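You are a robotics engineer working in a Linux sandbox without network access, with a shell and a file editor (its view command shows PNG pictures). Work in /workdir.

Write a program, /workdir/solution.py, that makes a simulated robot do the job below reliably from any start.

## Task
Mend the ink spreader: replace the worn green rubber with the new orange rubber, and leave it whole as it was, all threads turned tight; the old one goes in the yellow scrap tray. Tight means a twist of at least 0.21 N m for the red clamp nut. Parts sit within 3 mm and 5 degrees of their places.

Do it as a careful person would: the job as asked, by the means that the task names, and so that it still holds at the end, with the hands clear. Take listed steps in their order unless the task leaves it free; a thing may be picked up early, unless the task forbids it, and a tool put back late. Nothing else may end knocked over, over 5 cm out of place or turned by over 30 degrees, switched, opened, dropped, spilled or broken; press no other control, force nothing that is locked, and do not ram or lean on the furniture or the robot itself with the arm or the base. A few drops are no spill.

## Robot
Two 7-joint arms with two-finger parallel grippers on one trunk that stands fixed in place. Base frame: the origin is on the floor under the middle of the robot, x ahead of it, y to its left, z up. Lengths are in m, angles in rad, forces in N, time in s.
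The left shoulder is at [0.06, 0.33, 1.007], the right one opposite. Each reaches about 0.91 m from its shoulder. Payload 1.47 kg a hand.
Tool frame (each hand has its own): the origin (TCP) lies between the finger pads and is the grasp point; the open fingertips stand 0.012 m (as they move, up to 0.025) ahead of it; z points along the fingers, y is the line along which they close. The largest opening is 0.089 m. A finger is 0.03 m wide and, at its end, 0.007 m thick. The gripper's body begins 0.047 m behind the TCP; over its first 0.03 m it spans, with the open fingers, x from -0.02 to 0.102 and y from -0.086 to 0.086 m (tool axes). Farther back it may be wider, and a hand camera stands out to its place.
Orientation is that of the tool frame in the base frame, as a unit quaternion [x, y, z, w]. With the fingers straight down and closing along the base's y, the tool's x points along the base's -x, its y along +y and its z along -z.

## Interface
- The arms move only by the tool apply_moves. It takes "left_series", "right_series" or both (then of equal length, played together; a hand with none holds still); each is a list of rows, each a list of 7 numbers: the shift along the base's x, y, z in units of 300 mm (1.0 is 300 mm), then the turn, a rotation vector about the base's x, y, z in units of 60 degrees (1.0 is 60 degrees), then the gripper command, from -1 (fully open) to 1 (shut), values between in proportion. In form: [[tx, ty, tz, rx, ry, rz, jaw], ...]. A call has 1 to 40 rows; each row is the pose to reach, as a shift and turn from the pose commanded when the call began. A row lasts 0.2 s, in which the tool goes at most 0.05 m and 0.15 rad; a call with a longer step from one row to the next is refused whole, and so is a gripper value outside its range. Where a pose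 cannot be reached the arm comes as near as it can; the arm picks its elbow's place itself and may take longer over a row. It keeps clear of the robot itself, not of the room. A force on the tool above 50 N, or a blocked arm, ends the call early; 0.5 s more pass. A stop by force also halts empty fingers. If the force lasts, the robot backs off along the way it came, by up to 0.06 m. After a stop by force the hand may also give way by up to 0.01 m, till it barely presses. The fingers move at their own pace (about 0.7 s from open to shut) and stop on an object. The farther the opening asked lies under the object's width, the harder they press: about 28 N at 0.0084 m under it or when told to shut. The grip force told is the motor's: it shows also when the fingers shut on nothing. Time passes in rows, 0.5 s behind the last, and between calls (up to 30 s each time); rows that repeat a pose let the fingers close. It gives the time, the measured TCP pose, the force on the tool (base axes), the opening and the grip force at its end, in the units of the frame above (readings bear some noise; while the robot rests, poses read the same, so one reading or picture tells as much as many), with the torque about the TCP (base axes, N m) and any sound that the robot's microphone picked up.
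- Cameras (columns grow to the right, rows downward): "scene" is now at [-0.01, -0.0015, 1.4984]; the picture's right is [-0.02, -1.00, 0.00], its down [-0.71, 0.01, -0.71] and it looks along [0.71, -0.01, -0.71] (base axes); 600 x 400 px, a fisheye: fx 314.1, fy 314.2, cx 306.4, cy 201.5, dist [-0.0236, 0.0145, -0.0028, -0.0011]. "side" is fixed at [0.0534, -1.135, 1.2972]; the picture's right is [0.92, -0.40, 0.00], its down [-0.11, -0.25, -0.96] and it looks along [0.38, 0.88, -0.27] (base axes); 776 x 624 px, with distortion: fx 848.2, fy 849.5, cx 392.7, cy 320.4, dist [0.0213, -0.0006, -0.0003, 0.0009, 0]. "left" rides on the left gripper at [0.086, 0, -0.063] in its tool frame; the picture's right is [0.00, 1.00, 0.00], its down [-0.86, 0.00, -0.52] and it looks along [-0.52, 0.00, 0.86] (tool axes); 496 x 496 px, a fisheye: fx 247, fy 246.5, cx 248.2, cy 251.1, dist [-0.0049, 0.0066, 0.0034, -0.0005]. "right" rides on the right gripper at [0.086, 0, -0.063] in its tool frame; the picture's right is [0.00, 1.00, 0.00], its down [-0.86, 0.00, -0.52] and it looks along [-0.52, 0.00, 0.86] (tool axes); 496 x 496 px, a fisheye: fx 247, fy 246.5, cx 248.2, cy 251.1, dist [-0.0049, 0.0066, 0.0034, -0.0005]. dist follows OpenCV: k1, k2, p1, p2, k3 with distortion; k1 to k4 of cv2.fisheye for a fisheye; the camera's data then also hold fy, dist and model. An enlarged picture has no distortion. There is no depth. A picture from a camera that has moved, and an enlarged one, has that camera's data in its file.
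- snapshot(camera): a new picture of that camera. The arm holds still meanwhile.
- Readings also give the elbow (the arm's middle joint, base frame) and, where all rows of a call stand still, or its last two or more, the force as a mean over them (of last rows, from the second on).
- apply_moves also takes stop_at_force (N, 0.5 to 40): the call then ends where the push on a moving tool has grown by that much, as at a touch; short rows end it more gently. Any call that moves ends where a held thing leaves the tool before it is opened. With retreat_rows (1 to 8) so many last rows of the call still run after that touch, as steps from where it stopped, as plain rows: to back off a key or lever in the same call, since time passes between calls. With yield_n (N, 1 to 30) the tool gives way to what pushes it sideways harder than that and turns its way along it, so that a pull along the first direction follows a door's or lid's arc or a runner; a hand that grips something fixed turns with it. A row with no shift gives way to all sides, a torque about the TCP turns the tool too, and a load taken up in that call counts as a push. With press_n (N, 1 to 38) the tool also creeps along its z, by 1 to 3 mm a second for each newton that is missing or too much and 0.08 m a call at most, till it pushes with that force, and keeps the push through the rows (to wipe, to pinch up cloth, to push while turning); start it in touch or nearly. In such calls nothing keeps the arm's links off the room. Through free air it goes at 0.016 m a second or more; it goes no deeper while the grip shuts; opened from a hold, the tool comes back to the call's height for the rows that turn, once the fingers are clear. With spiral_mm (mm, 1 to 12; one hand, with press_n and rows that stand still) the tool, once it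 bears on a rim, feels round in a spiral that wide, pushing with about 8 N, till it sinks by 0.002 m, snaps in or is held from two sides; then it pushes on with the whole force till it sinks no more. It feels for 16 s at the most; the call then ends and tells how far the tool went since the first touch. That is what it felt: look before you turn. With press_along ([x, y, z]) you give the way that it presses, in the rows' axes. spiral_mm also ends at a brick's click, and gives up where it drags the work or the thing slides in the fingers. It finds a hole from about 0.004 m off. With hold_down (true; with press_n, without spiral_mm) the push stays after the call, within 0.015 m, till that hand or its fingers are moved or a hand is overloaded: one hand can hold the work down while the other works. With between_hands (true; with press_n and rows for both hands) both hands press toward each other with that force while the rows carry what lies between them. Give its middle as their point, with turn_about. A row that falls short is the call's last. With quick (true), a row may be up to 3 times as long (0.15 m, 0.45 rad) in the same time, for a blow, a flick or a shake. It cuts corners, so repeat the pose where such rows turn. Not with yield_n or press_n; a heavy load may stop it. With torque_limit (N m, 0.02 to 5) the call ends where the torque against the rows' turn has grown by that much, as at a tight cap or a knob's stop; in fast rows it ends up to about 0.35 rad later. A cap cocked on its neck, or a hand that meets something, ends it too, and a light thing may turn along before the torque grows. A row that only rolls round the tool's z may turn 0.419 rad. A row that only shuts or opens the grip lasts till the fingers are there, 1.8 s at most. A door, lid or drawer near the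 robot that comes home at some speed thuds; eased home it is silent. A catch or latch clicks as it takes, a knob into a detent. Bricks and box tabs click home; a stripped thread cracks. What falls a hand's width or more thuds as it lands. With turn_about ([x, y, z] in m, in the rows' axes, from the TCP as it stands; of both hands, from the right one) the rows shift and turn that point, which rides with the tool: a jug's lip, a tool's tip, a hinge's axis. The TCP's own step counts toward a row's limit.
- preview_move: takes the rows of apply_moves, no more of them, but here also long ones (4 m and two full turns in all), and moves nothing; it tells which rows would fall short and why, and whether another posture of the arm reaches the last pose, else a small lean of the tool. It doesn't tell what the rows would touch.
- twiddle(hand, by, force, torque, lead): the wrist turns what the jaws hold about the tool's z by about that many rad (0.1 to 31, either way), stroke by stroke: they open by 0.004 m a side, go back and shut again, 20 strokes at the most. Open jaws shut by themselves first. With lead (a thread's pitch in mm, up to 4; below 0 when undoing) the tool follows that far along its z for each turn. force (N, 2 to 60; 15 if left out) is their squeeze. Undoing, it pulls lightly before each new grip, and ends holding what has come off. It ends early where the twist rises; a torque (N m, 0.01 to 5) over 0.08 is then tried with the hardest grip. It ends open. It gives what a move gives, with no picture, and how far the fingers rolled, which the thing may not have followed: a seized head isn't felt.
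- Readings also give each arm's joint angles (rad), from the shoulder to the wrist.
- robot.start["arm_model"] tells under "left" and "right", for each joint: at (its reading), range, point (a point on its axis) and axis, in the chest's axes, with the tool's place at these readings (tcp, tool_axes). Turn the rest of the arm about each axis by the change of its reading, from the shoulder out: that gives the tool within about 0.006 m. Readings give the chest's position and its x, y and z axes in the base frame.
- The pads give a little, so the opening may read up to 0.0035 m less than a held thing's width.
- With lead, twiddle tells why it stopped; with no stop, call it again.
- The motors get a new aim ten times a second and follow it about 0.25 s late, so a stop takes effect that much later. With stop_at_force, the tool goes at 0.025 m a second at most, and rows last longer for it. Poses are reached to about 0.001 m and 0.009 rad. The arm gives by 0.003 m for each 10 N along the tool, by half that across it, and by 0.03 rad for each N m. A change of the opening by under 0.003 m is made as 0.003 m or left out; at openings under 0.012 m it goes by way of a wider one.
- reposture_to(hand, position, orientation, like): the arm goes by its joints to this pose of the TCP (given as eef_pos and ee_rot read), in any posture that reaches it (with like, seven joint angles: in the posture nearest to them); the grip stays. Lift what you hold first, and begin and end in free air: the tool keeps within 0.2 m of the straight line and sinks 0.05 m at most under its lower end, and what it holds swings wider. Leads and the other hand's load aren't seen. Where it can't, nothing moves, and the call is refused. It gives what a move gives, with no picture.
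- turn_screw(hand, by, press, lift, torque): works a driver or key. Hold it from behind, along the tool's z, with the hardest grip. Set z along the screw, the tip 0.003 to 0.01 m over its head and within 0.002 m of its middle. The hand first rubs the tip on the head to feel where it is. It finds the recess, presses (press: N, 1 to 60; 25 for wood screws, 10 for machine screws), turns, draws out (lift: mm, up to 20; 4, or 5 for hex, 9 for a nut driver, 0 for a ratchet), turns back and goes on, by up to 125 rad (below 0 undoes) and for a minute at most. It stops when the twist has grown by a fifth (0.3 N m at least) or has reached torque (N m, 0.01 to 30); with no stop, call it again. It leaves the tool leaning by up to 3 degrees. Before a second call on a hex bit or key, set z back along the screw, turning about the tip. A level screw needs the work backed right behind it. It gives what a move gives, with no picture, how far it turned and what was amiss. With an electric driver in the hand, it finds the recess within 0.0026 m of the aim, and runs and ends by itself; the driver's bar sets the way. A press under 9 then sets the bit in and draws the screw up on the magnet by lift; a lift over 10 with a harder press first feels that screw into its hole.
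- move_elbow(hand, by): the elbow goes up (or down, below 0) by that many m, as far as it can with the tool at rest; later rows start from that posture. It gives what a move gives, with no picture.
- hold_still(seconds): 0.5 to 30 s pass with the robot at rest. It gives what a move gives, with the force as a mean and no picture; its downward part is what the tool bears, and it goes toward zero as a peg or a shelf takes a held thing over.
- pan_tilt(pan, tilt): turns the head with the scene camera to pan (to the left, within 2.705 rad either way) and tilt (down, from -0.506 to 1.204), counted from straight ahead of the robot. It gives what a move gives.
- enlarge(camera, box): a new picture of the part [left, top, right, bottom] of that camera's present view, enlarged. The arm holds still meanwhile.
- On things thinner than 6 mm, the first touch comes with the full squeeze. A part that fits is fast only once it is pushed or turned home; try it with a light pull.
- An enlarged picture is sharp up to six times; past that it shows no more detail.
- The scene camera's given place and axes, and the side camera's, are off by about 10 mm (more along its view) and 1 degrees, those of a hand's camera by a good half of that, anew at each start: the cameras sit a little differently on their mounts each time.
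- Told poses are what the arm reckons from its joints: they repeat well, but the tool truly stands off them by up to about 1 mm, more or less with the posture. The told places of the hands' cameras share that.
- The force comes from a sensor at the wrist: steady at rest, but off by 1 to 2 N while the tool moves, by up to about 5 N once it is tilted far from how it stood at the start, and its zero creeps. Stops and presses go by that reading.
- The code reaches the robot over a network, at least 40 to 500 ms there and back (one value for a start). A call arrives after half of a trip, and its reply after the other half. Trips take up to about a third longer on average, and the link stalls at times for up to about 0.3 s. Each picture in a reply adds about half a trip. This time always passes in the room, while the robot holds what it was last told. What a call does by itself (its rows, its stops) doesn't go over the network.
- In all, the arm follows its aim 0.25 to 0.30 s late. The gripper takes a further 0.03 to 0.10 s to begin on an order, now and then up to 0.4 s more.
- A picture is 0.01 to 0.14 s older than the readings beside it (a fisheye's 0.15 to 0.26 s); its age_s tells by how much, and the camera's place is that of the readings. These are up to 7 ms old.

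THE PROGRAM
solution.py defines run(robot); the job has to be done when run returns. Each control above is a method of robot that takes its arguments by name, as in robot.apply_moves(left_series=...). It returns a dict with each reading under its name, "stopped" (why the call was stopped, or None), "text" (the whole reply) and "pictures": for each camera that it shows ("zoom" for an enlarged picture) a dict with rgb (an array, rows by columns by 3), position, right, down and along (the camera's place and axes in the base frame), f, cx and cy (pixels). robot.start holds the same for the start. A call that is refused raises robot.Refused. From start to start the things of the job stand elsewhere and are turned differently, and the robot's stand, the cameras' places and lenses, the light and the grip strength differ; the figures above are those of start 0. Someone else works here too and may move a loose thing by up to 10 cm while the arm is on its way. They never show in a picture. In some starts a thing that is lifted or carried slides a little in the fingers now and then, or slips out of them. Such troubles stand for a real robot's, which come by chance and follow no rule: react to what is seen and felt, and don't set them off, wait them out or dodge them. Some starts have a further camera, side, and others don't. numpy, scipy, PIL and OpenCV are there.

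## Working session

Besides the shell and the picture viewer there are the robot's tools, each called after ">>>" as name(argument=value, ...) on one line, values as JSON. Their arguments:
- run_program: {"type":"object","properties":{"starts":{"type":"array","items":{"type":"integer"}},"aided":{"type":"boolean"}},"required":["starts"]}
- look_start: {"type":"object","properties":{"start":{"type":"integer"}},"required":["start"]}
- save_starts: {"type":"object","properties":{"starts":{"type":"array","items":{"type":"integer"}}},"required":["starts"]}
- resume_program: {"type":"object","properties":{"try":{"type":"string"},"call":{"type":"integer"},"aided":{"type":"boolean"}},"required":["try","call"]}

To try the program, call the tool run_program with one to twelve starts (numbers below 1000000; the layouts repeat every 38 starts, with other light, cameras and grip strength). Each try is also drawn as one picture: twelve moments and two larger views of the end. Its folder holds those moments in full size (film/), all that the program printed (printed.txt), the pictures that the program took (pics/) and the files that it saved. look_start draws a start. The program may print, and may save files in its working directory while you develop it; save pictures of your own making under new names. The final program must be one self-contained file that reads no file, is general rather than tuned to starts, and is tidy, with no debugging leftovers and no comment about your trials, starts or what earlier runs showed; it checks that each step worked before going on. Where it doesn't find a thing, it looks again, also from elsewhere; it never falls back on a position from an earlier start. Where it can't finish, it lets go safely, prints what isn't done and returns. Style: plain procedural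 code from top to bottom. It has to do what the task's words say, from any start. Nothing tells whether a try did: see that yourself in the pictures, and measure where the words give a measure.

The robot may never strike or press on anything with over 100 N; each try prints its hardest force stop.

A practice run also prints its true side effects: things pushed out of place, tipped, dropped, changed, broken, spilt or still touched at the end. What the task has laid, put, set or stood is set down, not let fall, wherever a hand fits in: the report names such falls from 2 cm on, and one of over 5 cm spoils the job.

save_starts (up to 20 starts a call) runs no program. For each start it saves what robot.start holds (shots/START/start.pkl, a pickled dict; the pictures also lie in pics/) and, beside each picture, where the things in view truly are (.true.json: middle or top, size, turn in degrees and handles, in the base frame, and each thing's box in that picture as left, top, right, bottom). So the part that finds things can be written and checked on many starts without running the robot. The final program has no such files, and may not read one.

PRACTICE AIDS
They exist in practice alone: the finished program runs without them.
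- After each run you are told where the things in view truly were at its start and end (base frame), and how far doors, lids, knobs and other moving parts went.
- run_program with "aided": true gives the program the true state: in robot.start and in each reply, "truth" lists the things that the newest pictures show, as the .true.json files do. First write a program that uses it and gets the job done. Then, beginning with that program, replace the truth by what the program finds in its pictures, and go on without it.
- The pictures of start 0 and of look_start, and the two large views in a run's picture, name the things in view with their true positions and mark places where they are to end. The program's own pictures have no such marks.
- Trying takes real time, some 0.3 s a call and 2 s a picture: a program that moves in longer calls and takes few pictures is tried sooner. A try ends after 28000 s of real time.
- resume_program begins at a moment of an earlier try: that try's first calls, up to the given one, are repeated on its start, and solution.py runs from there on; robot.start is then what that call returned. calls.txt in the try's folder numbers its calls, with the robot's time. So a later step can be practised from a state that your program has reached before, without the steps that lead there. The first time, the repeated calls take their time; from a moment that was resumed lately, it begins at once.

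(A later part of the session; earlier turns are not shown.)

View /workdir/start0/pics/000_scene.png

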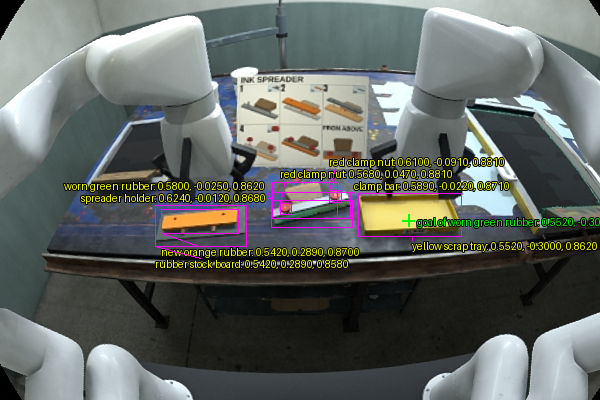

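```bash
cd /workdir; cat layouts.txt; cat lv.py; cat mkstate.py; ls runs; ls runs/010_start5; ls shots | head -50
```

```text
0 ['scene', 'right', 'left', 'side'] [0.3619, 0.1497, 1.1498] [0.3423, -0.1886, 1.1607] [0.0, -0.0001, 1.007] [-0.016, 0.785]
     spreader holder (0.624, -0.012, 0.868) [0.22, 0.103, 0.037] -73.0
     new orange rubber (0.542, 0.289, 0.87) [0.22, 0.048, 0.009] -84.0
     clamp bar (0.589, -0.022, 0.871) [0.22, 0.026, 0.008] -73.0
     red clamp nut (0.568, 0.047, 0.881) [0.032, 0.032, 0.013] -73.0
     red clamp nut (0.61, -0.091, 0.881) [0.032, 0.032, 0.013] -73.0
     worn green rubber (0.58, -0.025, 0.862) [0.22, 0.048, 0.009] -73.0
     rubber stock board (0.542, 0.289, 0.858) [0.26, 0.1, 0.016] -84.0
     yellow scrap tray (0.552, -0.3, 0.862) [0.28, 0.13, 0.025] -90.0
1 ['scene', 'right', 'left', 'side'] [0.3923, 0.2457, 1.1068] [0.3565, -0.1624, 1.146] [0.0, -0.0002, 1.0071] [-0.014, 0.944]
     spreader holder (0.657, 0.029, 0.868) [0.22, 0.103, 0.037] -121.0
     new orange rubber (0.612, 0.339, 0.87) [0.22, 0.048, 0.009] -103.0
     clamp bar (0.626, 0.047, 0.871) [0.22, 0.026, 0.008] -121.0
     red clamp nut (0.662, 0.109, 0.881) [0.032, 0.032, 0.013] -121.0
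     red clamp nut (0.589, -0.015, 0.881) [0.032, 0.032, 0.013] -121.0
     worn green rubber (0.618, 0.052, 0.862) [0.22, 0.048, 0.009] -121.0
     rubber stock board (0.612, 0.339, 0.858) [0.26, 0.1, 0.016] -103.0
     yellow scrap tray (0.602, -0.25, 0.862) [0.28, 0.13, 0.025] -90.0
2 ['scene', 'right', 'left', 'side'] [0.3212, 0.2241, 1.1826] [0.3829, -0.0822, 1.1483] [0.0001, -0.0001, 1.0072] [0.127, 0.794]
     spreader holder (0.612, 0.074, 0.868) [0.22, 0.103, 0.037] -97.0
     new orange rubber (0.594, 0.377, 0.87) [0.22, 0.048, 0.009] -108.0
     clamp bar (0.576, 0.078, 0.871) [0.22, 0.026, 0.008] -97.0
     red clamp nut (0.585, 0.15, 0.881) [0.032, 0.032, 0.013] -97.0
     red clamp nut (0.567, 0.007, 0.881) [0.032, 0.032, 0.013] -97.0
     worn green rubber (0.567, 0.08, 0.862) [0.22, 0.048, 0.009] -97.0
     yellow scrap tray (0.602, -0.2, 0.862) [0.28, 0.13, 0.025] -90.0
3 ['scene', 'right', 'left', 'side'] [0.344, 0.1874, 1.1456] [0.3814, -0.0902, 1.0968] [0.0, -0.0001, 1.0069] [0.03, 0.742]
     spreader holder (0.689, 0.04, 0.868) [0.22, 0.103, 0.037] -121.0
     new orange rubber (0.603, 0.332, 0.87) [0.22, 0.048, 0.009] -85.0
     clamp bar (0.658, 0.058, 0.871) [0.22, 0.026, 0.008] -121.0
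     red clamp nut (0.695, 0.12, 0.881) [0.032, 0.032, 0.013] -121.0
     red clamp nut (0.621, -0.004, 0.881) [0.032, 0.032, 0.013] -121.0
     worn green rubber (0.65, 0.063, 0.862) [0.22, 0.048, 0.009] -121.0
     yellow scrap tray (0.602, -0.25, 0.862) [0.28, 0.13, 0.025] -90.0
     rubber stock board (0.603, 0.332, 0.858) [0.26, 0.1, 0.016] -85.0
4 ['scene', 'right', 'left', 'side'] [0.375, 0.113, 1.1779] [0.3295, -0.2111, 1.1819] [0.0, -0.0, 1.0071] [-0.003, 0.932]
     spreader holder (0.588, -0.109, 0.868) [0.22, 0.103, 0.037] -100.0
     new orange rubber (0.562, 0.191, 0.87) [0.22, 0.048, 0.009] -94.0
     clamp bar (0.552, -0.102, 0.871) [0.22, 0.026, 0.008] -100.0
     red clamp nut (0.564, -0.031, 0.881) [0.032, 0.032, 0.013] -100.0
     red clamp nut (0.54, -0.173, 0.881) [0.032, 0.032, 0.013] -100.0
     worn green rubber (0.543, -0.101, 0.862) [0.22, 0.048, 0.009] -100.0
     rubber stock board (0.562, 0.191, 0.858) [0.26, 0.1, 0.016] -94.0
     yellow scrap tray (0.547, -0.393, 0.862) [0.28, 0.13, 0.025] -94.0
5 ['scene', 'right', 'left', 'side'] [0.3811, 0.0894, 1.1757] [0.3328, -0.2067, 1.1795] [-0.0, -0.0001, 1.007] [-0.169, 0.827]
     spreader holder (0.554, -0.065, 0.868) [0.22, 0.103, 0.037] -103.0
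     new orange rubber (0.552, 0.229, 0.87) [0.22, 0.048, 0.009] -90.0
     clamp bar (0.519, -0.057, 0.871) [0.22, 0.026, 0.008] -103.0
     red clamp nut (0.536, 0.013, 0.881) [0.032, 0.032, 0.013] -103.0
     red clamp nut (0.502, -0.127, 0.881) [0.032, 0.032, 0.013] -103.0
     worn green rubber (0.51, -0.055, 0.862) [0.22, 0.048, 0.009] -103.0
     rubber stock board (0.552, 0.229, 0.858) [0.26, 0.1, 0.016] -90.0
     yellow scrap tray (0.557, -0.347, 0.862) [0.28, 0.13, 0.025] -85.0
6 ['scene', 'right', 'left', 'side'] [0.3611, 0.1514, 1.1116] [0.3468, -0.1811, 1.1864] [0.0001, 0.0, 1.0073] [0.096, 0.799]
     spreader holder (0.57, -0.005, 0.868) [0.22, 0.103, 0.037] -87.0
     new orange rubber (0.542, 0.271, 0.87) [0.22, 0.048, 0.009] -88.0
     clamp bar (0.533, -0.007, 0.871) [0.22, 0.026, 0.008] -87.0
     red clamp nut (0.529, 0.065, 0.881) [0.032, 0.032, 0.013] -87.0
     red clamp nut (0.538, -0.079, 0.881) [0.032, 0.032, 0.013] -87.0
     worn green rubber (0.524, -0.007, 0.862) [0.22, 0.048, 0.009] -87.0
     rubber stock board (0.542, 0.271, 0.858) [0.26, 0.1, 0.016] -88.0
     yellow scrap tray (0.57, -0.3, 0.862) [0.28, 0.13, 0.025] -107.0
7 ['scene', 'right', 'left', 'side'] [0.3761, 0.1094, 1.1115] [0.3177, -0.2295, 1.1801] [0.0001, -0.0, 1.007] [-0.166, 0.826]
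     spreader holder (0.632, -0.099, 0.868) [0.22, 0.103, 0.037] -62.0
     new orange rubber (0.565, 0.192, 0.87) [0.22, 0.048, 0.009] -78.0
     clamp bar (0.6, -0.116, 0.871) [0.22, 0.026, 0.008] -62.0
     red clamp nut (0.566, -0.053, 0.881) [0.032, 0.032, 0.013] -62.0
     red clamp nut (0.634, -0.179, 0.881) [0.032, 0.032, 0.013] -62.0
     worn green rubber (0.592, -0.12, 0.862) [0.22, 0.048, 0.009] -62.0
     rubber stock board (0.565, 0.192, 0.858) [0.26, 0.1, 0.016] -78.0
     yellow scrap tray (0.54, -0.395, 0.862) [0.28, 0.13, 0.025] -92.0
8 ['scene', 'right', 'left', 'side'] [0.3845, 0.0741, 1.128] [0.3199, -0.2268, 1.1534] [-0.0002, -0.0003, 1.007] [-0.408, 0.878]
     spreader holder (0.699, -0.09, 0.868) [0.22, 0.103, 0.037] -95.0
     new orange rubber (0.667, 0.182, 0.87) [0.22, 0.048, 0.009] -81.0
     clamp bar (0.663, -0.087, 0.871) [0.22, 0.026, 0.008] -95.0
     red clamp nut (0.669, -0.015, 0.881) [0.032, 0.032, 0.013] -95.0
     red clamp nut (0.656, -0.158, 0.881) [0.032, 0.032, 0.013] -95.0
     worn green rubber (0.654, -0.086, 0.862) [0.22, 0.048, 0.009] -95.0
     rubber stock board (0.667, 0.182, 0.858) [0.26, 0.1, 0.016] -81.0
9 ['scene', 'right', 'left', 'side'] [0.3655, 0.1396, 1.1583] [0.3575, -0.1596, 1.108] [-0.0001, 0.0001, 1.0071] [-0.25, 0.368]
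     spreader holder (0.625, -0.025, 0.868) [0.22, 0.103, 0.037] -81.0
     new orange rubber (0.591, 0.28, 0.87) [0.22, 0.048, 0.009] -86.0
     clamp bar (0.589, -0.031, 0.871) [0.22, 0.026, 0.008] -81.0
     red clamp nut (0.578, 0.04, 0.881) [0.032, 0.032, 0.013] -81.0
     red clamp nut (0.601, -0.102, 0.881) [0.032, 0.032, 0.013] -81.0
     worn green rubber (0.58, -0.033, 0.862) [0.22, 0.048, 0.009] -81.0
     yellow scrap tray (0.602, -0.3, 0.862) [0.28, 0.13, 0.025] -90.0
     rubber stock board (0.591, 0.28, 0.858) [0.26, 0.1, 0.016] -86.0
10 ['scene', 'right', 'left', 'side'] [0.4103, 0.214, 1.1166] [0.3608, -0.1505, 1.0917] [-0.0001, 0.0, 1.0071] [-0.183, 0.902]
     spreader holder (0.663, 0.036, 0.868) [0.22, 0.103, 0.037] -82.0
     new orange rubber (0.673, 0.334, 0.87) [0.22, 0.048, 0.009] -103.0
     clamp bar (0.627, 0.031, 0.871) [0.22, 0.026, 0.008] -82.0
     red clamp nut (0.617, 0.103, 0.881) [0.032, 0.032, 0.013] -82.0
     red clamp nut (0.637, -0.04, 0.881) [0.032, 0.032, 0.013] -82.0
     worn green rubber (0.618, 0.03, 0.862) [0.22, 0.048, 0.009] -82.0
     rubber stock board (0.673, 0.334, 0.858) [0.26, 0.1, 0.016] -103.0
     yellow scrap tray (0.663, -0.247, 0.862) [0.28, 0.13, 0.025] -96.0
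11 ['scene', 'right', 'left', 'side'] [0.3694, 0.1281, 1.1393] [0.4243, -0.2672, 1.1357] [-0.0002, -0.0, 1.0071] [-0.421, 0.75]
     spreader holder (0.668, -0.072, 0.868) [0.22, 0.103, 0.037] -86.0
     new orange rubber (0.608, 0.238, 0.87) [0.22, 0.048, 0.009] -89.0
     clamp bar (0.632, -0.075, 0.871) [0.22, 0.026, 0.008] -86.0
     red clamp nut (0.627, -0.003, 0.881) [0.032, 0.032, 0.013] -86.0
     red clamp nut (0.636, -0.147, 0.881) [0.032, 0.032, 0.013] -86.0
     worn green rubber (0.622, -0.075, 0.862) [0.22, 0.048, 0.009] -86.0
     yellow scrap tray (0.591, -0.345, 0.862) [0.28, 0.13, 0.025] -89.0
     rubber stock board (0.608, 0.238, 0.858) [0.26, 0.1, 0.016] -89.0
12 ['scene', 'right', 'left', 'side'] [0.3713, 0.1247, 1.1988] [0.3483, -0.1784, 1.1379] [-0.0001, -0.0001, 1.0071] [0.031, 0.827]
     spreader holder (0.618, -0.017, 0.868) [0.22, 0.103, 0.037] -108.0
     new orange rubber (0.584, 0.286, 0.87) [0.22, 0.048, 0.009] -95.0
     clamp bar (0.583, -0.006, 0.871) [0.22, 0.026, 0.008] -108.0
     red clamp nut (0.605, 0.062, 0.881) [0.032, 0.032, 0.013] -108.0
     red clamp nut (0.561, -0.075, 0.881) [0.032, 0.032, 0.013] -108.0
     worn green rubber (0.574, -0.003, 0.862) [0.22, 0.048, 0.009] -108.0
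     yellow scrap tray (0.602, -0.3, 0.862) [0.28, 0.13, 0.025] -90.0
     rubber stock board (0.584, 0.286, 0.858) [0.26, 0.1, 0.016] -95.0
13 ['scene', 'right', 'left', 'side'] [0.3504, 0.1745, 1.1076] [0.3729, -0.1203, 1.1069] [-0.0002, -0.0001, 1.0069] [-0.105, 1.002]
     spreader holder (0.513, 0.055, 0.868) [0.22, 0.103, 0.037] -90.0
     new orange rubber (0.543, 0.325, 0.87) [0.22, 0.048, 0.009] -92.0
     clamp bar (0.477, 0.055, 0.871) [0.22, 0.026, 0.008] -90.0
     red clamp nut (0.477, 0.127, 0.881) [0.032, 0.032, 0.013] -90.0
     red clamp nut (0.477, -0.017, 0.881) [0.032, 0.032, 0.013] -90.0
     worn green rubber (0.468, 0.055, 0.862) [0.22, 0.048, 0.009] -90.0
     yellow scrap tray (0.544, -0.245, 0.862) [0.28, 0.13, 0.025] -97.0
     rubber stock board (0.543, 0.325, 0.858) [0.26, 0.1, 0.016] -92.0
14 ['scene', 'right', 'left', 'side'] [0.3787, 0.1009, 1.1766] [0.3044, -0.2471, 1.1713] [0.0001, -0.0, 1.0068] [-0.232, 0.838]
     spreader holder (0.543, -0.097, 0.868) [0.22, 0.103, 0.037] -89.0
     new orange rubber (0.547, 0.172, 0.87) [0.22, 0.048, 0.009] -87.0
     clamp bar (0.507, -0.098, 0.871) [0.22, 0.026, 0.008] -89.0
     red clamp nut (0.505, -0.026, 0.881) [0.032, 0.032, 0.013] -89.0
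     red clamp nut (0.508, -0.17, 0.881) [0.032, 0.032, 0.013] -89.0
     worn green rubber (0.498, -0.098, 0.862) [0.22, 0.048, 0.009] -89.0
     rubber stock board (0.547, 0.172, 0.858) [0.26, 0.1, 0.016] -87.0
     yellow scrap tray (0.572, -0.394, 0.862) [0.28, 0.13, 0.025] -94.0
15 ['scene', 'right', 'left', 'side'] [0.3676, 0.1351, 1.1074] [0.3479, -0.1786, 1.1352] [-0.0001, 0.0002, 1.007] [-0.143, 0.801]
     spreader holder (0.547, -0.004, 0.868) [0.22, 0.103, 0.037] -104.0
     new orange rubber (0.495, 0.271, 0.87) [0.22, 0.048, 0.009] -89.0
     clamp bar (0.512, 0.005, 0.871) [0.22, 0.026, 0.008] -104.0
     red clamp nut (0.529, 0.075, 0.881) [0.032, 0.032, 0.013] -104.0
     red clamp nut (0.495, -0.065, 0.881) [0.032, 0.032, 0.013] -104.0
     worn green rubber (0.503, 0.007, 0.862) [0.22, 0.048, 0.009] -104.0
     rubber stock board (0.495, 0.271, 0.858) [0.26, 0.1, 0.016] -89.0
     yellow scrap tray (0.518, -0.293, 0.862) [0.28, 0.13, 0.025] -84.0
16 ['scene', 'right', 'left', 'side'] [0.367, 0.1359, 1.1279] [0.3485, -0.1784, 1.1335] [0.0, -0.0, 1.007] [-0.276, 0.904]
     spreader holder (0.669, -0.085, 0.868) [0.22, 0.103, 0.037] -140.0
     new orange rubber (0.66, 0.235, 0.87) [0.22, 0.048, 0.009] -80.0
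     clamp bar (0.645, -0.057, 0.871) [0.22, 0.026, 0.008] -140.0
     red clamp nut (0.7, -0.01, 0.881) [0.032, 0.032, 0.013] -140.0
     red clamp nut (0.59, -0.104, 0.881) [0.032, 0.032, 0.013] -140.0
     worn green rubber (0.639, -0.05, 0.862) [0.22, 0.048, 0.009] -140.0
     rubber stock board (0.66, 0.235, 0.858) [0.26, 0.1, 0.016] -80.0
     yellow scrap tray (0.652, -0.35, 0.862) [0.28, 0.13, 0.025] -90.0
17 ['scene', 'right', 'left', 'side'] [0.3671, 0.1364, 1.1838] [0.3775, -0.104, 1.1737] [0.0001, -0.0001, 1.0071] [-0.058, 0.904]
     spreader holder (0.639, 0.025, 0.868) [0.22, 0.103, 0.037] -97.0
     new orange rubber (0.634, 0.325, 0.87) [0.22, 0.048, 0.009] -99.0
     clamp bar (0.603, 0.029, 0.871) [0.22, 0.026, 0.008] -97.0
     red clamp nut (0.612, 0.101, 0.881) [0.032, 0.032, 0.013] -97.0
     red clamp nut (0.594, -0.042, 0.881) [0.032, 0.032, 0.013] -97.0
     worn green rubber (0.594, 0.03, 0.862) [0.22, 0.048, 0.009] -97.0
     yellow scrap tray (0.652, -0.25, 0.862) [0.28, 0.13, 0.025] -90.0
18 ['scene', 'right', 'left', 'side'] [0.3725, 0.1215, 1.181] [0.3631, -0.1466, 1.1933] [-0.0, 0.0002, 1.0072] [0.065, 0.93]
     spreader holder (0.526, 0.007, 0.868) [0.22, 0.103, 0.037] -82.0
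     new orange rubber (0.51, 0.287, 0.87) [0.22, 0.048, 0.009] -103.0
     clamp bar (0.49, 0.002, 0.871) [0.22, 0.026, 0.008] -82.0
     red clamp nut (0.48, 0.073, 0.881) [0.032, 0.032, 0.013] -82.0
     red clamp nut (0.5, -0.069, 0.881) [0.032, 0.032, 0.013] -82.0
     worn green rubber (0.481, 0.001, 0.862) [0.22, 0.048, 0.009] -82.0
     yellow scrap tray (0.481, -0.28, 0.862) [0.28, 0.13, 0.025] -89.0
     rubber stock board (0.51, 0.287, 0.858) [0.26, 0.1, 0.016] -103.0
19 ['scene', 'right', 'left', 'side'] [0.3515, 0.1726, 1.1098] [0.3811, -0.0896, 1.1981] [-0.0001, -0.0, 1.007] [-0.124, 0.759]
     spreader holder (0.613, 0.046, 0.868) [0.22, 0.103, 0.037] -72.0
     new orange rubber (0.622, 0.34, 0.87) [0.22, 0.048, 0.009] -82.0
     clamp bar (0.579, 0.035, 0.871) [0.22, 0.026, 0.008] -72.0
     red clamp nut (0.556, 0.103, 0.881) [0.032, 0.032, 0.013] -72.0
     red clamp nut (0.602, -0.034, 0.881) [0.032, 0.032, 0.013] -72.0
     worn green rubber (0.57, 0.032, 0.862) [0.22, 0.048, 0.009] -72.0
     rubber stock board (0.622, 0.34, 0.858) [0.26, 0.1, 0.016] -82.0
     yellow scrap tray (0.609, -0.237, 0.862) [0.28, 0.13, 0.025] -91.0
20 ['scene', 'right', 'left', 'side'] [0.3826, 0.2603, 1.147] [0.3792, -0.0963, 1.1787] [-0.0001, 0.0001, 1.007] [0.237, 0.901]
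     spreader holder (0.653, 0.096, 0.868) [0.22, 0.103, 0.037] -80.0
     new orange rubber (0.59, 0.373, 0.87) [0.22, 0.048, 0.009] -100.0
     clamp bar (0.617, 0.09, 0.871) [0.22, 0.026, 0.008] -80.0
     red clamp nut (0.605, 0.161, 0.881) [0.032, 0.032, 0.013] -80.0
     red clamp nut (0.63, 0.019, 0.881) [0.032, 0.032, 0.013] -80.0
     worn green rubber (0.609, 0.089, 0.862) [0.22, 0.048, 0.009] -80.0
     rubber stock board (0.59, 0.373, 0.858) [0.26, 0.1, 0.016] -100.0
     yellow scrap tray (0.603, -0.19, 0.862) [0.28, 0.13, 0.025] -84.0
21 ['scene', 'right', 'left', 'side'] [0.3746, 0.1145, 1.1342] [0.385, -0.2564, 1.1006] [0.0, -0.0, 1.0069] [0.007, 1.033]
     spreader holder (0.705, -0.053, 0.868) [0.22, 0.103, 0.037] -58.0
     new orange rubber (0.662, 0.23, 0.87) [0.22, 0.048, 0.009] -95.0
     clamp bar (0.673, -0.072, 0.871) [0.22, 0.026, 0.008] -58.0
     red clamp nut (0.636, -0.011, 0.881) [0.032, 0.032, 0.013] -58.0
     red clamp nut (0.711, -0.134, 0.881) [0.032, 0.032, 0.013] -58.0
     worn green rubber (0.666, -0.077, 0.862) [0.22, 0.048, 0.009] -58.0
     yellow scrap tray (0.66, -0.341, 0.862) [0.28, 0.13, 0.025] -90.0
     rubber stock board (0.662, 0.23, 0.858) [0.26, 0.1, 0.016] -95.0
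22 ['scene', 'right', 'left', 'side'] [0.3781, 0.1017, 1.1608] [0.374, -0.2737, 1.0913] [0.0001, 0.0, 1.007] [0.08, 0.939]
     spreader holder (0.521, -0.082, 0.868) [0.22, 0.103, 0.037] -92.0
     new orange rubber (0.546, 0.242, 0.87) [0.22, 0.048, 0.009] -96.0
     clamp bar (0.485, -0.081, 0.871) [0.22, 0.026, 0.008] -92.0
     red clamp nut (0.488, -0.009, 0.881) [0.032, 0.032, 0.013] -92.0
     red clamp nut (0.482, -0.153, 0.881) [0.032, 0.032, 0.013] -92.0
     worn green rubber (0.476, -0.08, 0.862) [0.22, 0.048, 0.009] -92.0
     yellow scrap tray (0.552, -0.35, 0.862) [0.28, 0.13, 0.025] -90.0
     rubber stock board (0.546, 0.242, 0.858) [0.26, 0.1, 0.016] -96.0
23 ['scene', 'right', 'left', 'side'] [0.3324, 0.2068, 1.1794] [0.3776, -0.1023, 1.1487] [-0.0001, -0.0002, 1.007] [0.077, 0.759]
     spreader holder (0.703, 0.042, 0.868) [0.22, 0.103, 0.037] -113.0
     new orange rubber (0.662, 0.323, 0.87) [0.22, 0.048, 0.009] -99.0
     clamp bar (0.669, 0.057, 0.871) [0.22, 0.026, 0.008] -113.0
     red clamp nut (0.697, 0.123, 0.881) [0.032, 0.032, 0.013] -113.0
     red clamp nut (0.641, -0.01, 0.881) [0.032, 0.032, 0.013] -113.0
     worn green rubber (0.661, 0.06, 0.862) [0.22, 0.048, 0.009] -113.0
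     yellow scrap tray (0.656, -0.241, 0.862) [0.28, 0.13, 0.025] -86.0
24 ['scene', 'right', 'left', 'side'] [0.33, 0.2125, 1.1472] [0.3777, -0.1038, 1.1299] [0.0, -0.0001, 1.007] [0.171, 0.801]
     spreader holder (0.726, 0.091, 0.868) [0.22, 0.103, 0.037] -97.0
     new orange rubber (0.643, 0.372, 0.87) [0.22, 0.048, 0.009] -93.0
     clamp bar (0.69, 0.095, 0.871) [0.22, 0.026, 0.008] -97.0
     red clamp nut (0.698, 0.166, 0.881) [0.032, 0.032, 0.013] -97.0
     red clamp nut (0.681, 0.024, 0.881) [0.032, 0.032, 0.013] -97.0
     worn green rubber (0.681, 0.096, 0.862) [0.22, 0.048, 0.009] -97.0
     yellow scrap tray (0.631, -0.186, 0.862) [0.28, 0.13, 0.025] -88.0
25 ['scene', 'right', 'left', 'side'] [0.3307, 0.2097, 1.1475] [0.3847, -0.0723, 1.0966] [-0.0, 0.0001, 1.007] [-0.047, 1.019]
     spreader holder (0.537, 0.073, 0.868) [0.22, 0.103, 0.037] -93.0
     new orange rubber (0.533, 0.378, 0.87) [0.22, 0.048, 0.009] -105.0
     clamp bar (0.501, 0.075, 0.871) [0.22, 0.026, 0.008] -93.0
     red clamp nut (0.505, 0.147, 0.881) [0.032, 0.032, 0.013] -93.0
     red clamp nut (0.497, 0.003, 0.881) [0.032, 0.032, 0.013] -93.0
     worn green rubber (0.492, 0.076, 0.862) [0.22, 0.048, 0.009] -93.0
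     yellow scrap tray (0.567, -0.198, 0.862) [0.28, 0.13, 0.025] -86.0
     rubber stock board (0.533, 0.378, 0.858) [0.26, 0.1, 0.016] -105.0
26 ['scene', 'right', 'left', 'side'] [0.3734, 0.1185, 1.1967] [0.3497, -0.176, 1.1813] [-0.0, -0.0001, 1.0069] [0.009, 0.887]
     spreader holder (0.623, -0.061, 0.868) [0.22, 0.103, 0.037] -107.0
     new orange rubber (0.593, 0.231, 0.87) [0.22, 0.048, 0.009] -97.0
     clamp bar (0.588, -0.051, 0.871) [0.22, 0.026, 0.008] -107.0
     red clamp nut (0.609, 0.018, 0.881) [0.032, 0.032, 0.013] -107.0
     red clamp nut (0.568, -0.12, 0.881) [0.032, 0.032, 0.013] -107.0
     worn green rubber (0.58, -0.048, 0.862) [0.22, 0.048, 0.009] -107.0
     rubber stock board (0.593, 0.231, 0.858) [0.26, 0.1, 0.016] -97.0
     yellow scrap tray (0.603, -0.343, 0.862) [0.28, 0.13, 0.025] -84.0
27 ['scene', 'right', 'left', 'side'] [0.3454, 0.1844, 1.19] [0.3716, -0.1228, 1.1311] [-0.0001, -0.0001, 1.007] [0.007, 0.913]
     spreader holder (0.671, 0.004, 0.868) [0.22, 0.103, 0.037] -88.0
     new orange rubber (0.655, 0.272, 0.87) [0.22, 0.048, 0.009] -94.0
     clamp bar (0.634, 0.003, 0.871) [0.22, 0.026, 0.008] -88.0
     red clamp nut (0.632, 0.075, 0.881) [0.032, 0.032, 0.013] -88.0
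     red clamp nut (0.636, -0.069, 0.881) [0.032, 0.032, 0.013] -88.0
     worn green rubber (0.625, 0.003, 0.862) [0.22, 0.048, 0.009] -88.0
     yellow scrap tray (0.667, -0.285, 0.862) [0.28, 0.13, 0.025] -90.0
28 ['scene', 'right', 'left', 'side'] [0.36, 0.1551, 1.106] [0.3672, -0.1362, 1.1913] [0.0, -0.0001, 1.007] [-0.089, 0.792]
     spreader holder (0.639, 0.0, 0.868) [0.22, 0.103, 0.037] -74.0
     new orange rubber (0.616, 0.274, 0.87) [0.22, 0.048, 0.009] -99.0
     clamp bar (0.604, -0.01, 0.871) [0.22, 0.026, 0.008] -74.0
     red clamp nut (0.585, 0.059, 0.881) [0.032, 0.032, 0.013] -74.0
     red clamp nut (0.623, -0.079, 0.881) [0.032, 0.032, 0.013] -74.0
     worn green rubber (0.595, -0.012, 0.862) [0.22, 0.048, 0.009] -74.0
     rubber stock board (0.616, 0.274, 0.858) [0.26, 0.1, 0.016] -99.0
     yellow scrap tray (0.599, -0.301, 0.862) [0.28, 0.13, 0.025] -87.0
29 ['scene', 'right', 'left', 'side'] [0.4101, 0.2142, 1.1521] [0.3721, -0.1224, 1.1305] [-0.0001, 0.0, 1.007] [-0.178, 0.794]
     spreader holder (0.459, 0.06, 0.868) [0.22, 0.103, 0.037] -86.0
     new orange rubber (0.517, 0.331, 0.87) [0.22, 0.048, 0.009] -90.0
     clamp bar (0.423, 0.057, 0.871) [0.22, 0.026, 0.008] -86.0
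     red clamp nut (0.418, 0.129, 0.881) [0.032, 0.032, 0.013] -86.0
     red clamp nut (0.428, -0.015, 0.881) [0.032, 0.032, 0.013] -86.0
     worn green rubber (0.414, 0.056, 0.862) [0.22, 0.048, 0.009] -86.0
     yellow scrap tray (0.487, -0.24, 0.862) [0.28, 0.13, 0.025] -98.0
     rubber stock board (0.517, 0.331, 0.858) [0.26, 0.1, 0.016] -90.0
30 ['scene', 'right', 'left', 'side'] [0.3671, 0.1364, 1.094] [0.3578, -0.1607, 1.0928] [0.0001, -0.0001, 1.007] [-0.031, 0.822]
     spreader holder (0.531, -0.014, 0.868) [0.22, 0.103, 0.037] -82.0
     new orange rubber (0.537, 0.284, 0.87) [0.22, 0.048, 0.009] -85.0
     clamp bar (0.495, -0.019, 0.871) [0.22, 0.026, 0.008] -82.0
     red clamp nut (0.485, 0.052, 0.881) [0.032, 0.032, 0.013] -82.0
     red clamp nut (0.505, -0.09, 0.881) [0.032, 0.032, 0.013] -82.0
     worn green rubber (0.486, -0.02, 0.862) [0.22, 0.048, 0.009] -82.0
     rubber stock board (0.537, 0.284, 0.858) [0.26, 0.1, 0.016] -85.0
     yellow scrap tray (0.57, -0.295, 0.862) [0.28, 0.13, 0.025] -90.0
31 ['scene', 'right', 'left', 'side'] [0.3637, 0.1459, 1.185] [0.3633, -0.1464, 1.1819] [0.0001, -0.0, 1.007] [-0.012, 0.805]
     spreader holder (0.592, -0.001, 0.868) [0.22, 0.103, 0.037] -67.0
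     new orange rubber (0.533, 0.279, 0.87) [0.22, 0.048, 0.009] -87.0
     clamp bar (0.558, -0.015, 0.871) [0.22, 0.026, 0.008] -67.0
     red clamp nut (0.53, 0.051, 0.881) [0.032, 0.032, 0.013] -67.0
     red clamp nut (0.586, -0.082, 0.881) [0.032, 0.032, 0.013] -67.0
     worn green rubber (0.55, -0.019, 0.862) [0.22, 0.048, 0.009] -67.0
     rubber stock board (0.533, 0.279, 0.858) [0.26, 0.1, 0.016] -87.0
     yellow scrap tray (0.539, -0.295, 0.862) [0.28, 0.13, 0.025] -94.0
32 ['scene', 'right', 'left', 'side'] [0.3743, 0.114, 1.1166] [0.3252, -0.2179, 1.1552] [0.0001, -0.0001, 1.007] [-0.293, 0.956]
     spreader holder (0.628, -0.08, 0.868) [0.22, 0.103, 0.037] -92.0
     new orange rubber (0.669, 0.218, 0.87) [0.22, 0.048, 0.009] -88.0
     clamp bar (0.592, -0.079, 0.871) [0.22, 0.026, 0.008] -92.0
     red clamp nut (0.595, -0.007, 0.881) [0.032, 0.032, 0.013] -92.0
     red clamp nut (0.589, -0.151, 0.881) [0.032, 0.032, 0.013] -92.0
     worn green rubber (0.583, -0.078, 0.862) [0.22, 0.048, 0.009] -92.0
     rubber stock board (0.669, 0.218, 0.858) [0.26, 0.1, 0.016] -88.0
33 ['scene', 'right', 'left', 'side'] [0.3275, 0.216, 1.1621] [0.3826, -0.0833, 1.1378] [-0.0, 0.0, 1.007] [-0.077, 1.035]
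     spreader holder (0.527, 0.096, 0.868) [0.22, 0.103, 0.037] -95.0
     new orange rubber (0.547, 0.376, 0.87) [0.22, 0.048, 0.009] -86.0
     clamp bar (0.491, 0.099, 0.871) [0.22, 0.026, 0.008] -95.0
     red clamp nut (0.497, 0.171, 0.881) [0.032, 0.032, 0.013] -95.0
     red clamp nut (0.485, 0.028, 0.881) [0.032, 0.032, 0.013] -95.0
     worn green rubber (0.482, 0.1, 0.862) [0.22, 0.048, 0.009] -95.0
     yellow scrap tray (0.558, -0.195, 0.862) [0.28, 0.13, 0.025] -88.0
     rubber stock board (0.547, 0.376, 0.858) [0.26, 0.1, 0.016] -86.0
34 ['scene', 'right', 'left', 'side'] [0.3732, 0.1184, 1.1853] [0.3559, -0.1632, 1.1] [0.0002, -0.0001, 1.007] [-0.15, 0.756]
     spreader holder (0.552, 0.001, 0.868) [0.22, 0.103, 0.037] -50.0
     new orange rubber (0.504, 0.28, 0.87) [0.22, 0.048, 0.009] -84.0
     clamp bar (0.524, -0.022, 0.871) [0.22, 0.026, 0.008] -50.0
     red clamp nut (0.478, 0.033, 0.881) [0.032, 0.032, 0.013] -50.0
     red clamp nut (0.57, -0.078, 0.881) [0.032, 0.032, 0.013] -50.0
     worn green rubber (0.517, -0.028, 0.862) [0.22, 0.048, 0.009] -50.0
     yellow scrap tray (0.503, -0.288, 0.862) [0.28, 0.13, 0.025] -94.0
     rubber stock board (0.504, 0.28, 0.858) [0.26, 0.1, 0.016] -84.0
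35 ['scene', 'right', 'left', 'side'] [0.3667, 0.1377, 1.1641] [0.4313, -0.2638, 1.1043] [-0.0, 0.0002, 1.0071] [-0.183, 0.89]
     spreader holder (0.639, -0.054, 0.868) [0.22, 0.103, 0.037] -110.0
     new orange rubber (0.572, 0.233, 0.87) [0.22, 0.048, 0.009] -86.0
     clamp bar (0.605, -0.041, 0.871) [0.22, 0.026, 0.008] -110.0
     red clamp nut (0.63, 0.026, 0.881) [0.032, 0.032, 0.013] -110.0
     red clamp nut (0.58, -0.109, 0.881) [0.032, 0.032, 0.013] -110.0
     worn green rubber (0.597, -0.038, 0.862) [0.22, 0.048, 0.009] -110.0
     yellow scrap tray (0.568, -0.35, 0.862) [0.28, 0.13, 0.025] -77.0
     rubber stock board (0.572, 0.233, 0.858) [0.26, 0.1, 0.016] -86.0
36 ['scene', 'right', 'left', 'side'] [0.3759, 0.1106, 1.1974] [0.36, -0.1536, 1.0952] [0.0, -0.0001, 1.007] [-0.152, 0.873]
     spreader holder (0.591, -0.018, 0.868) [0.22, 0.103, 0.037] -71.0
     new orange rubber (0.554, 0.281, 0.87) [0.22, 0.048, 0.009] -94.0
     clamp bar (0.556, -0.03, 0.871) [0.22, 0.026, 0.008] -71.0
     red clamp nut (0.532, 0.038, 0.881) [0.032, 0.032, 0.013] -71.0
     red clamp nut (0.58, -0.098, 0.881) [0.032, 0.032, 0.013] -71.0
     worn green rubber (0.548, -0.033, 0.862) [0.22, 0.048, 0.009] -71.0
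     yellow scrap tray (0.552, -0.3, 0.862) [0.28, 0.13, 0.025] -90.0
     rubber stock board (0.554, 0.281, 0.858) [0.26, 0.1, 0.016] -94.0
37 ['scene', 'right', 'left', 'side'] [0.3597, 0.1547, 1.1749] [0.3569, -0.1613, 1.1195] [-0.0001, 0.0, 1.0069] [0.002, 0.824]
     spreader holder (0.572, -0.008, 0.868) [0.22, 0.103, 0.037] -119.0
     new orange rubber (0.535, 0.29, 0.87) [0.22, 0.048, 0.009] -97.0
     clamp bar (0.54, 0.01, 0.871) [0.22, 0.026, 0.008] -119.0
     red clamp nut (0.574, 0.073, 0.881) [0.032, 0.032, 0.013] -119.0
     red clamp nut (0.505, -0.053, 0.881) [0.032, 0.032, 0.013] -119.0
     worn green rubber (0.532, 0.014, 0.862) [0.22, 0.048, 0.009] -119.0
     yellow scrap tray (0.57, -0.286, 0.862) [0.28, 0.13, 0.025] -89.0
     rubber stock board (0.535, 0.29, 0.858) [0.26, 0.1, 0.016] -97.0
import pickle, glob, os, numpy as np, cv2
from PIL import Image, ImageDraw
def load(run):
    vs = pickle.load(open(f'runs/{run}/views.pkl','rb'))
    fs = sorted([f for f in glob.glob(f'runs/{run}/pics/*.png') if not os.path.basename(f).startswith('000_')], key=lambda f:int(os.path.basename(f).split('_')[0]))
    fs = fs[len(fs)-len(vs):] if len(fs) > len(vs) else fs
    assert len(fs)==len(vs), (len(fs), len(vs))
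    for v,f in zip(vs,fs):
        v['file']=f; 
        if run.startswith('009') and v.get('dist') is not None: pass
        v['rgb']=np.asarray(Image.open(f).convert('RGB'),np.float32)
    return vs
def tp(v,name,off=0.0):
    t=[t for t in (v.get('truth') or []) if t['name']==name]
    if not t: return None
    t=t[0]; y=np.radians(t['yaw']+90)
    return np.array([t['centre'][0]+off*np.cos(y),t['centre'][1]+off*np.sin(y),y]), t['centre'][2]
def sheet(ims,cols,out):
    h=max(i.shape[0] for i in ims); w=max(i.shape[1] for i in ims)
    rows=(len(ims)+cols-1)//cols; W=np.zeros((rows*h,min(cols,len(ims))*w,3),np.uint8)
    for k,i in enumerate(ims): W[k//cols*h:k//cols*h+i.shape[0],k%cols*w:k%cols*w+i.shape[1]]=np.clip(i,0,255)
    Image.fromarray(W).save(out)
import sys, base64
b=base64.b64encode(open(sys.argv[1],'rb').read()).decode()
open('src/state.py','w').write(f'''
import base64 as _b64
def restore(robot):
    things = _pickle.loads(_b64.b64decode("{b}"))
    for h in things:
        if isinstance(h, dict) and 'shoulder' in h:
            h['robot'] = robot
            if h['load'] and 'strip' in h['load']: h['load']['strip'] = [s for s in (BAR, OLD, NEW) if s['name'] == h['load']['name']][0]
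    return things
''')
003_start0
004_start0
005_start0
006_start0
007_start1
007_start16
007_start24
007_start29
007_start34
007_start8
009_start0
009_start5
009_start9
010_start0
010_start13
010_start30
010_start5
011_start5
012_start5
013_start5
calls.txt
film
film.png
log.txt
pics
printed.txt
s1.pkl
s2.pkl
s3.pkl
s4.pkl
solution.py
views.pkl
0
1
10
11
12
13
14
15
16
17
18
19
2
20
21
22
23
24
25
26
27
28
29
3
30
31
32
33
34
35
36
37
380
3801
4
5
500002
6
7
77777
8
9
999003
```

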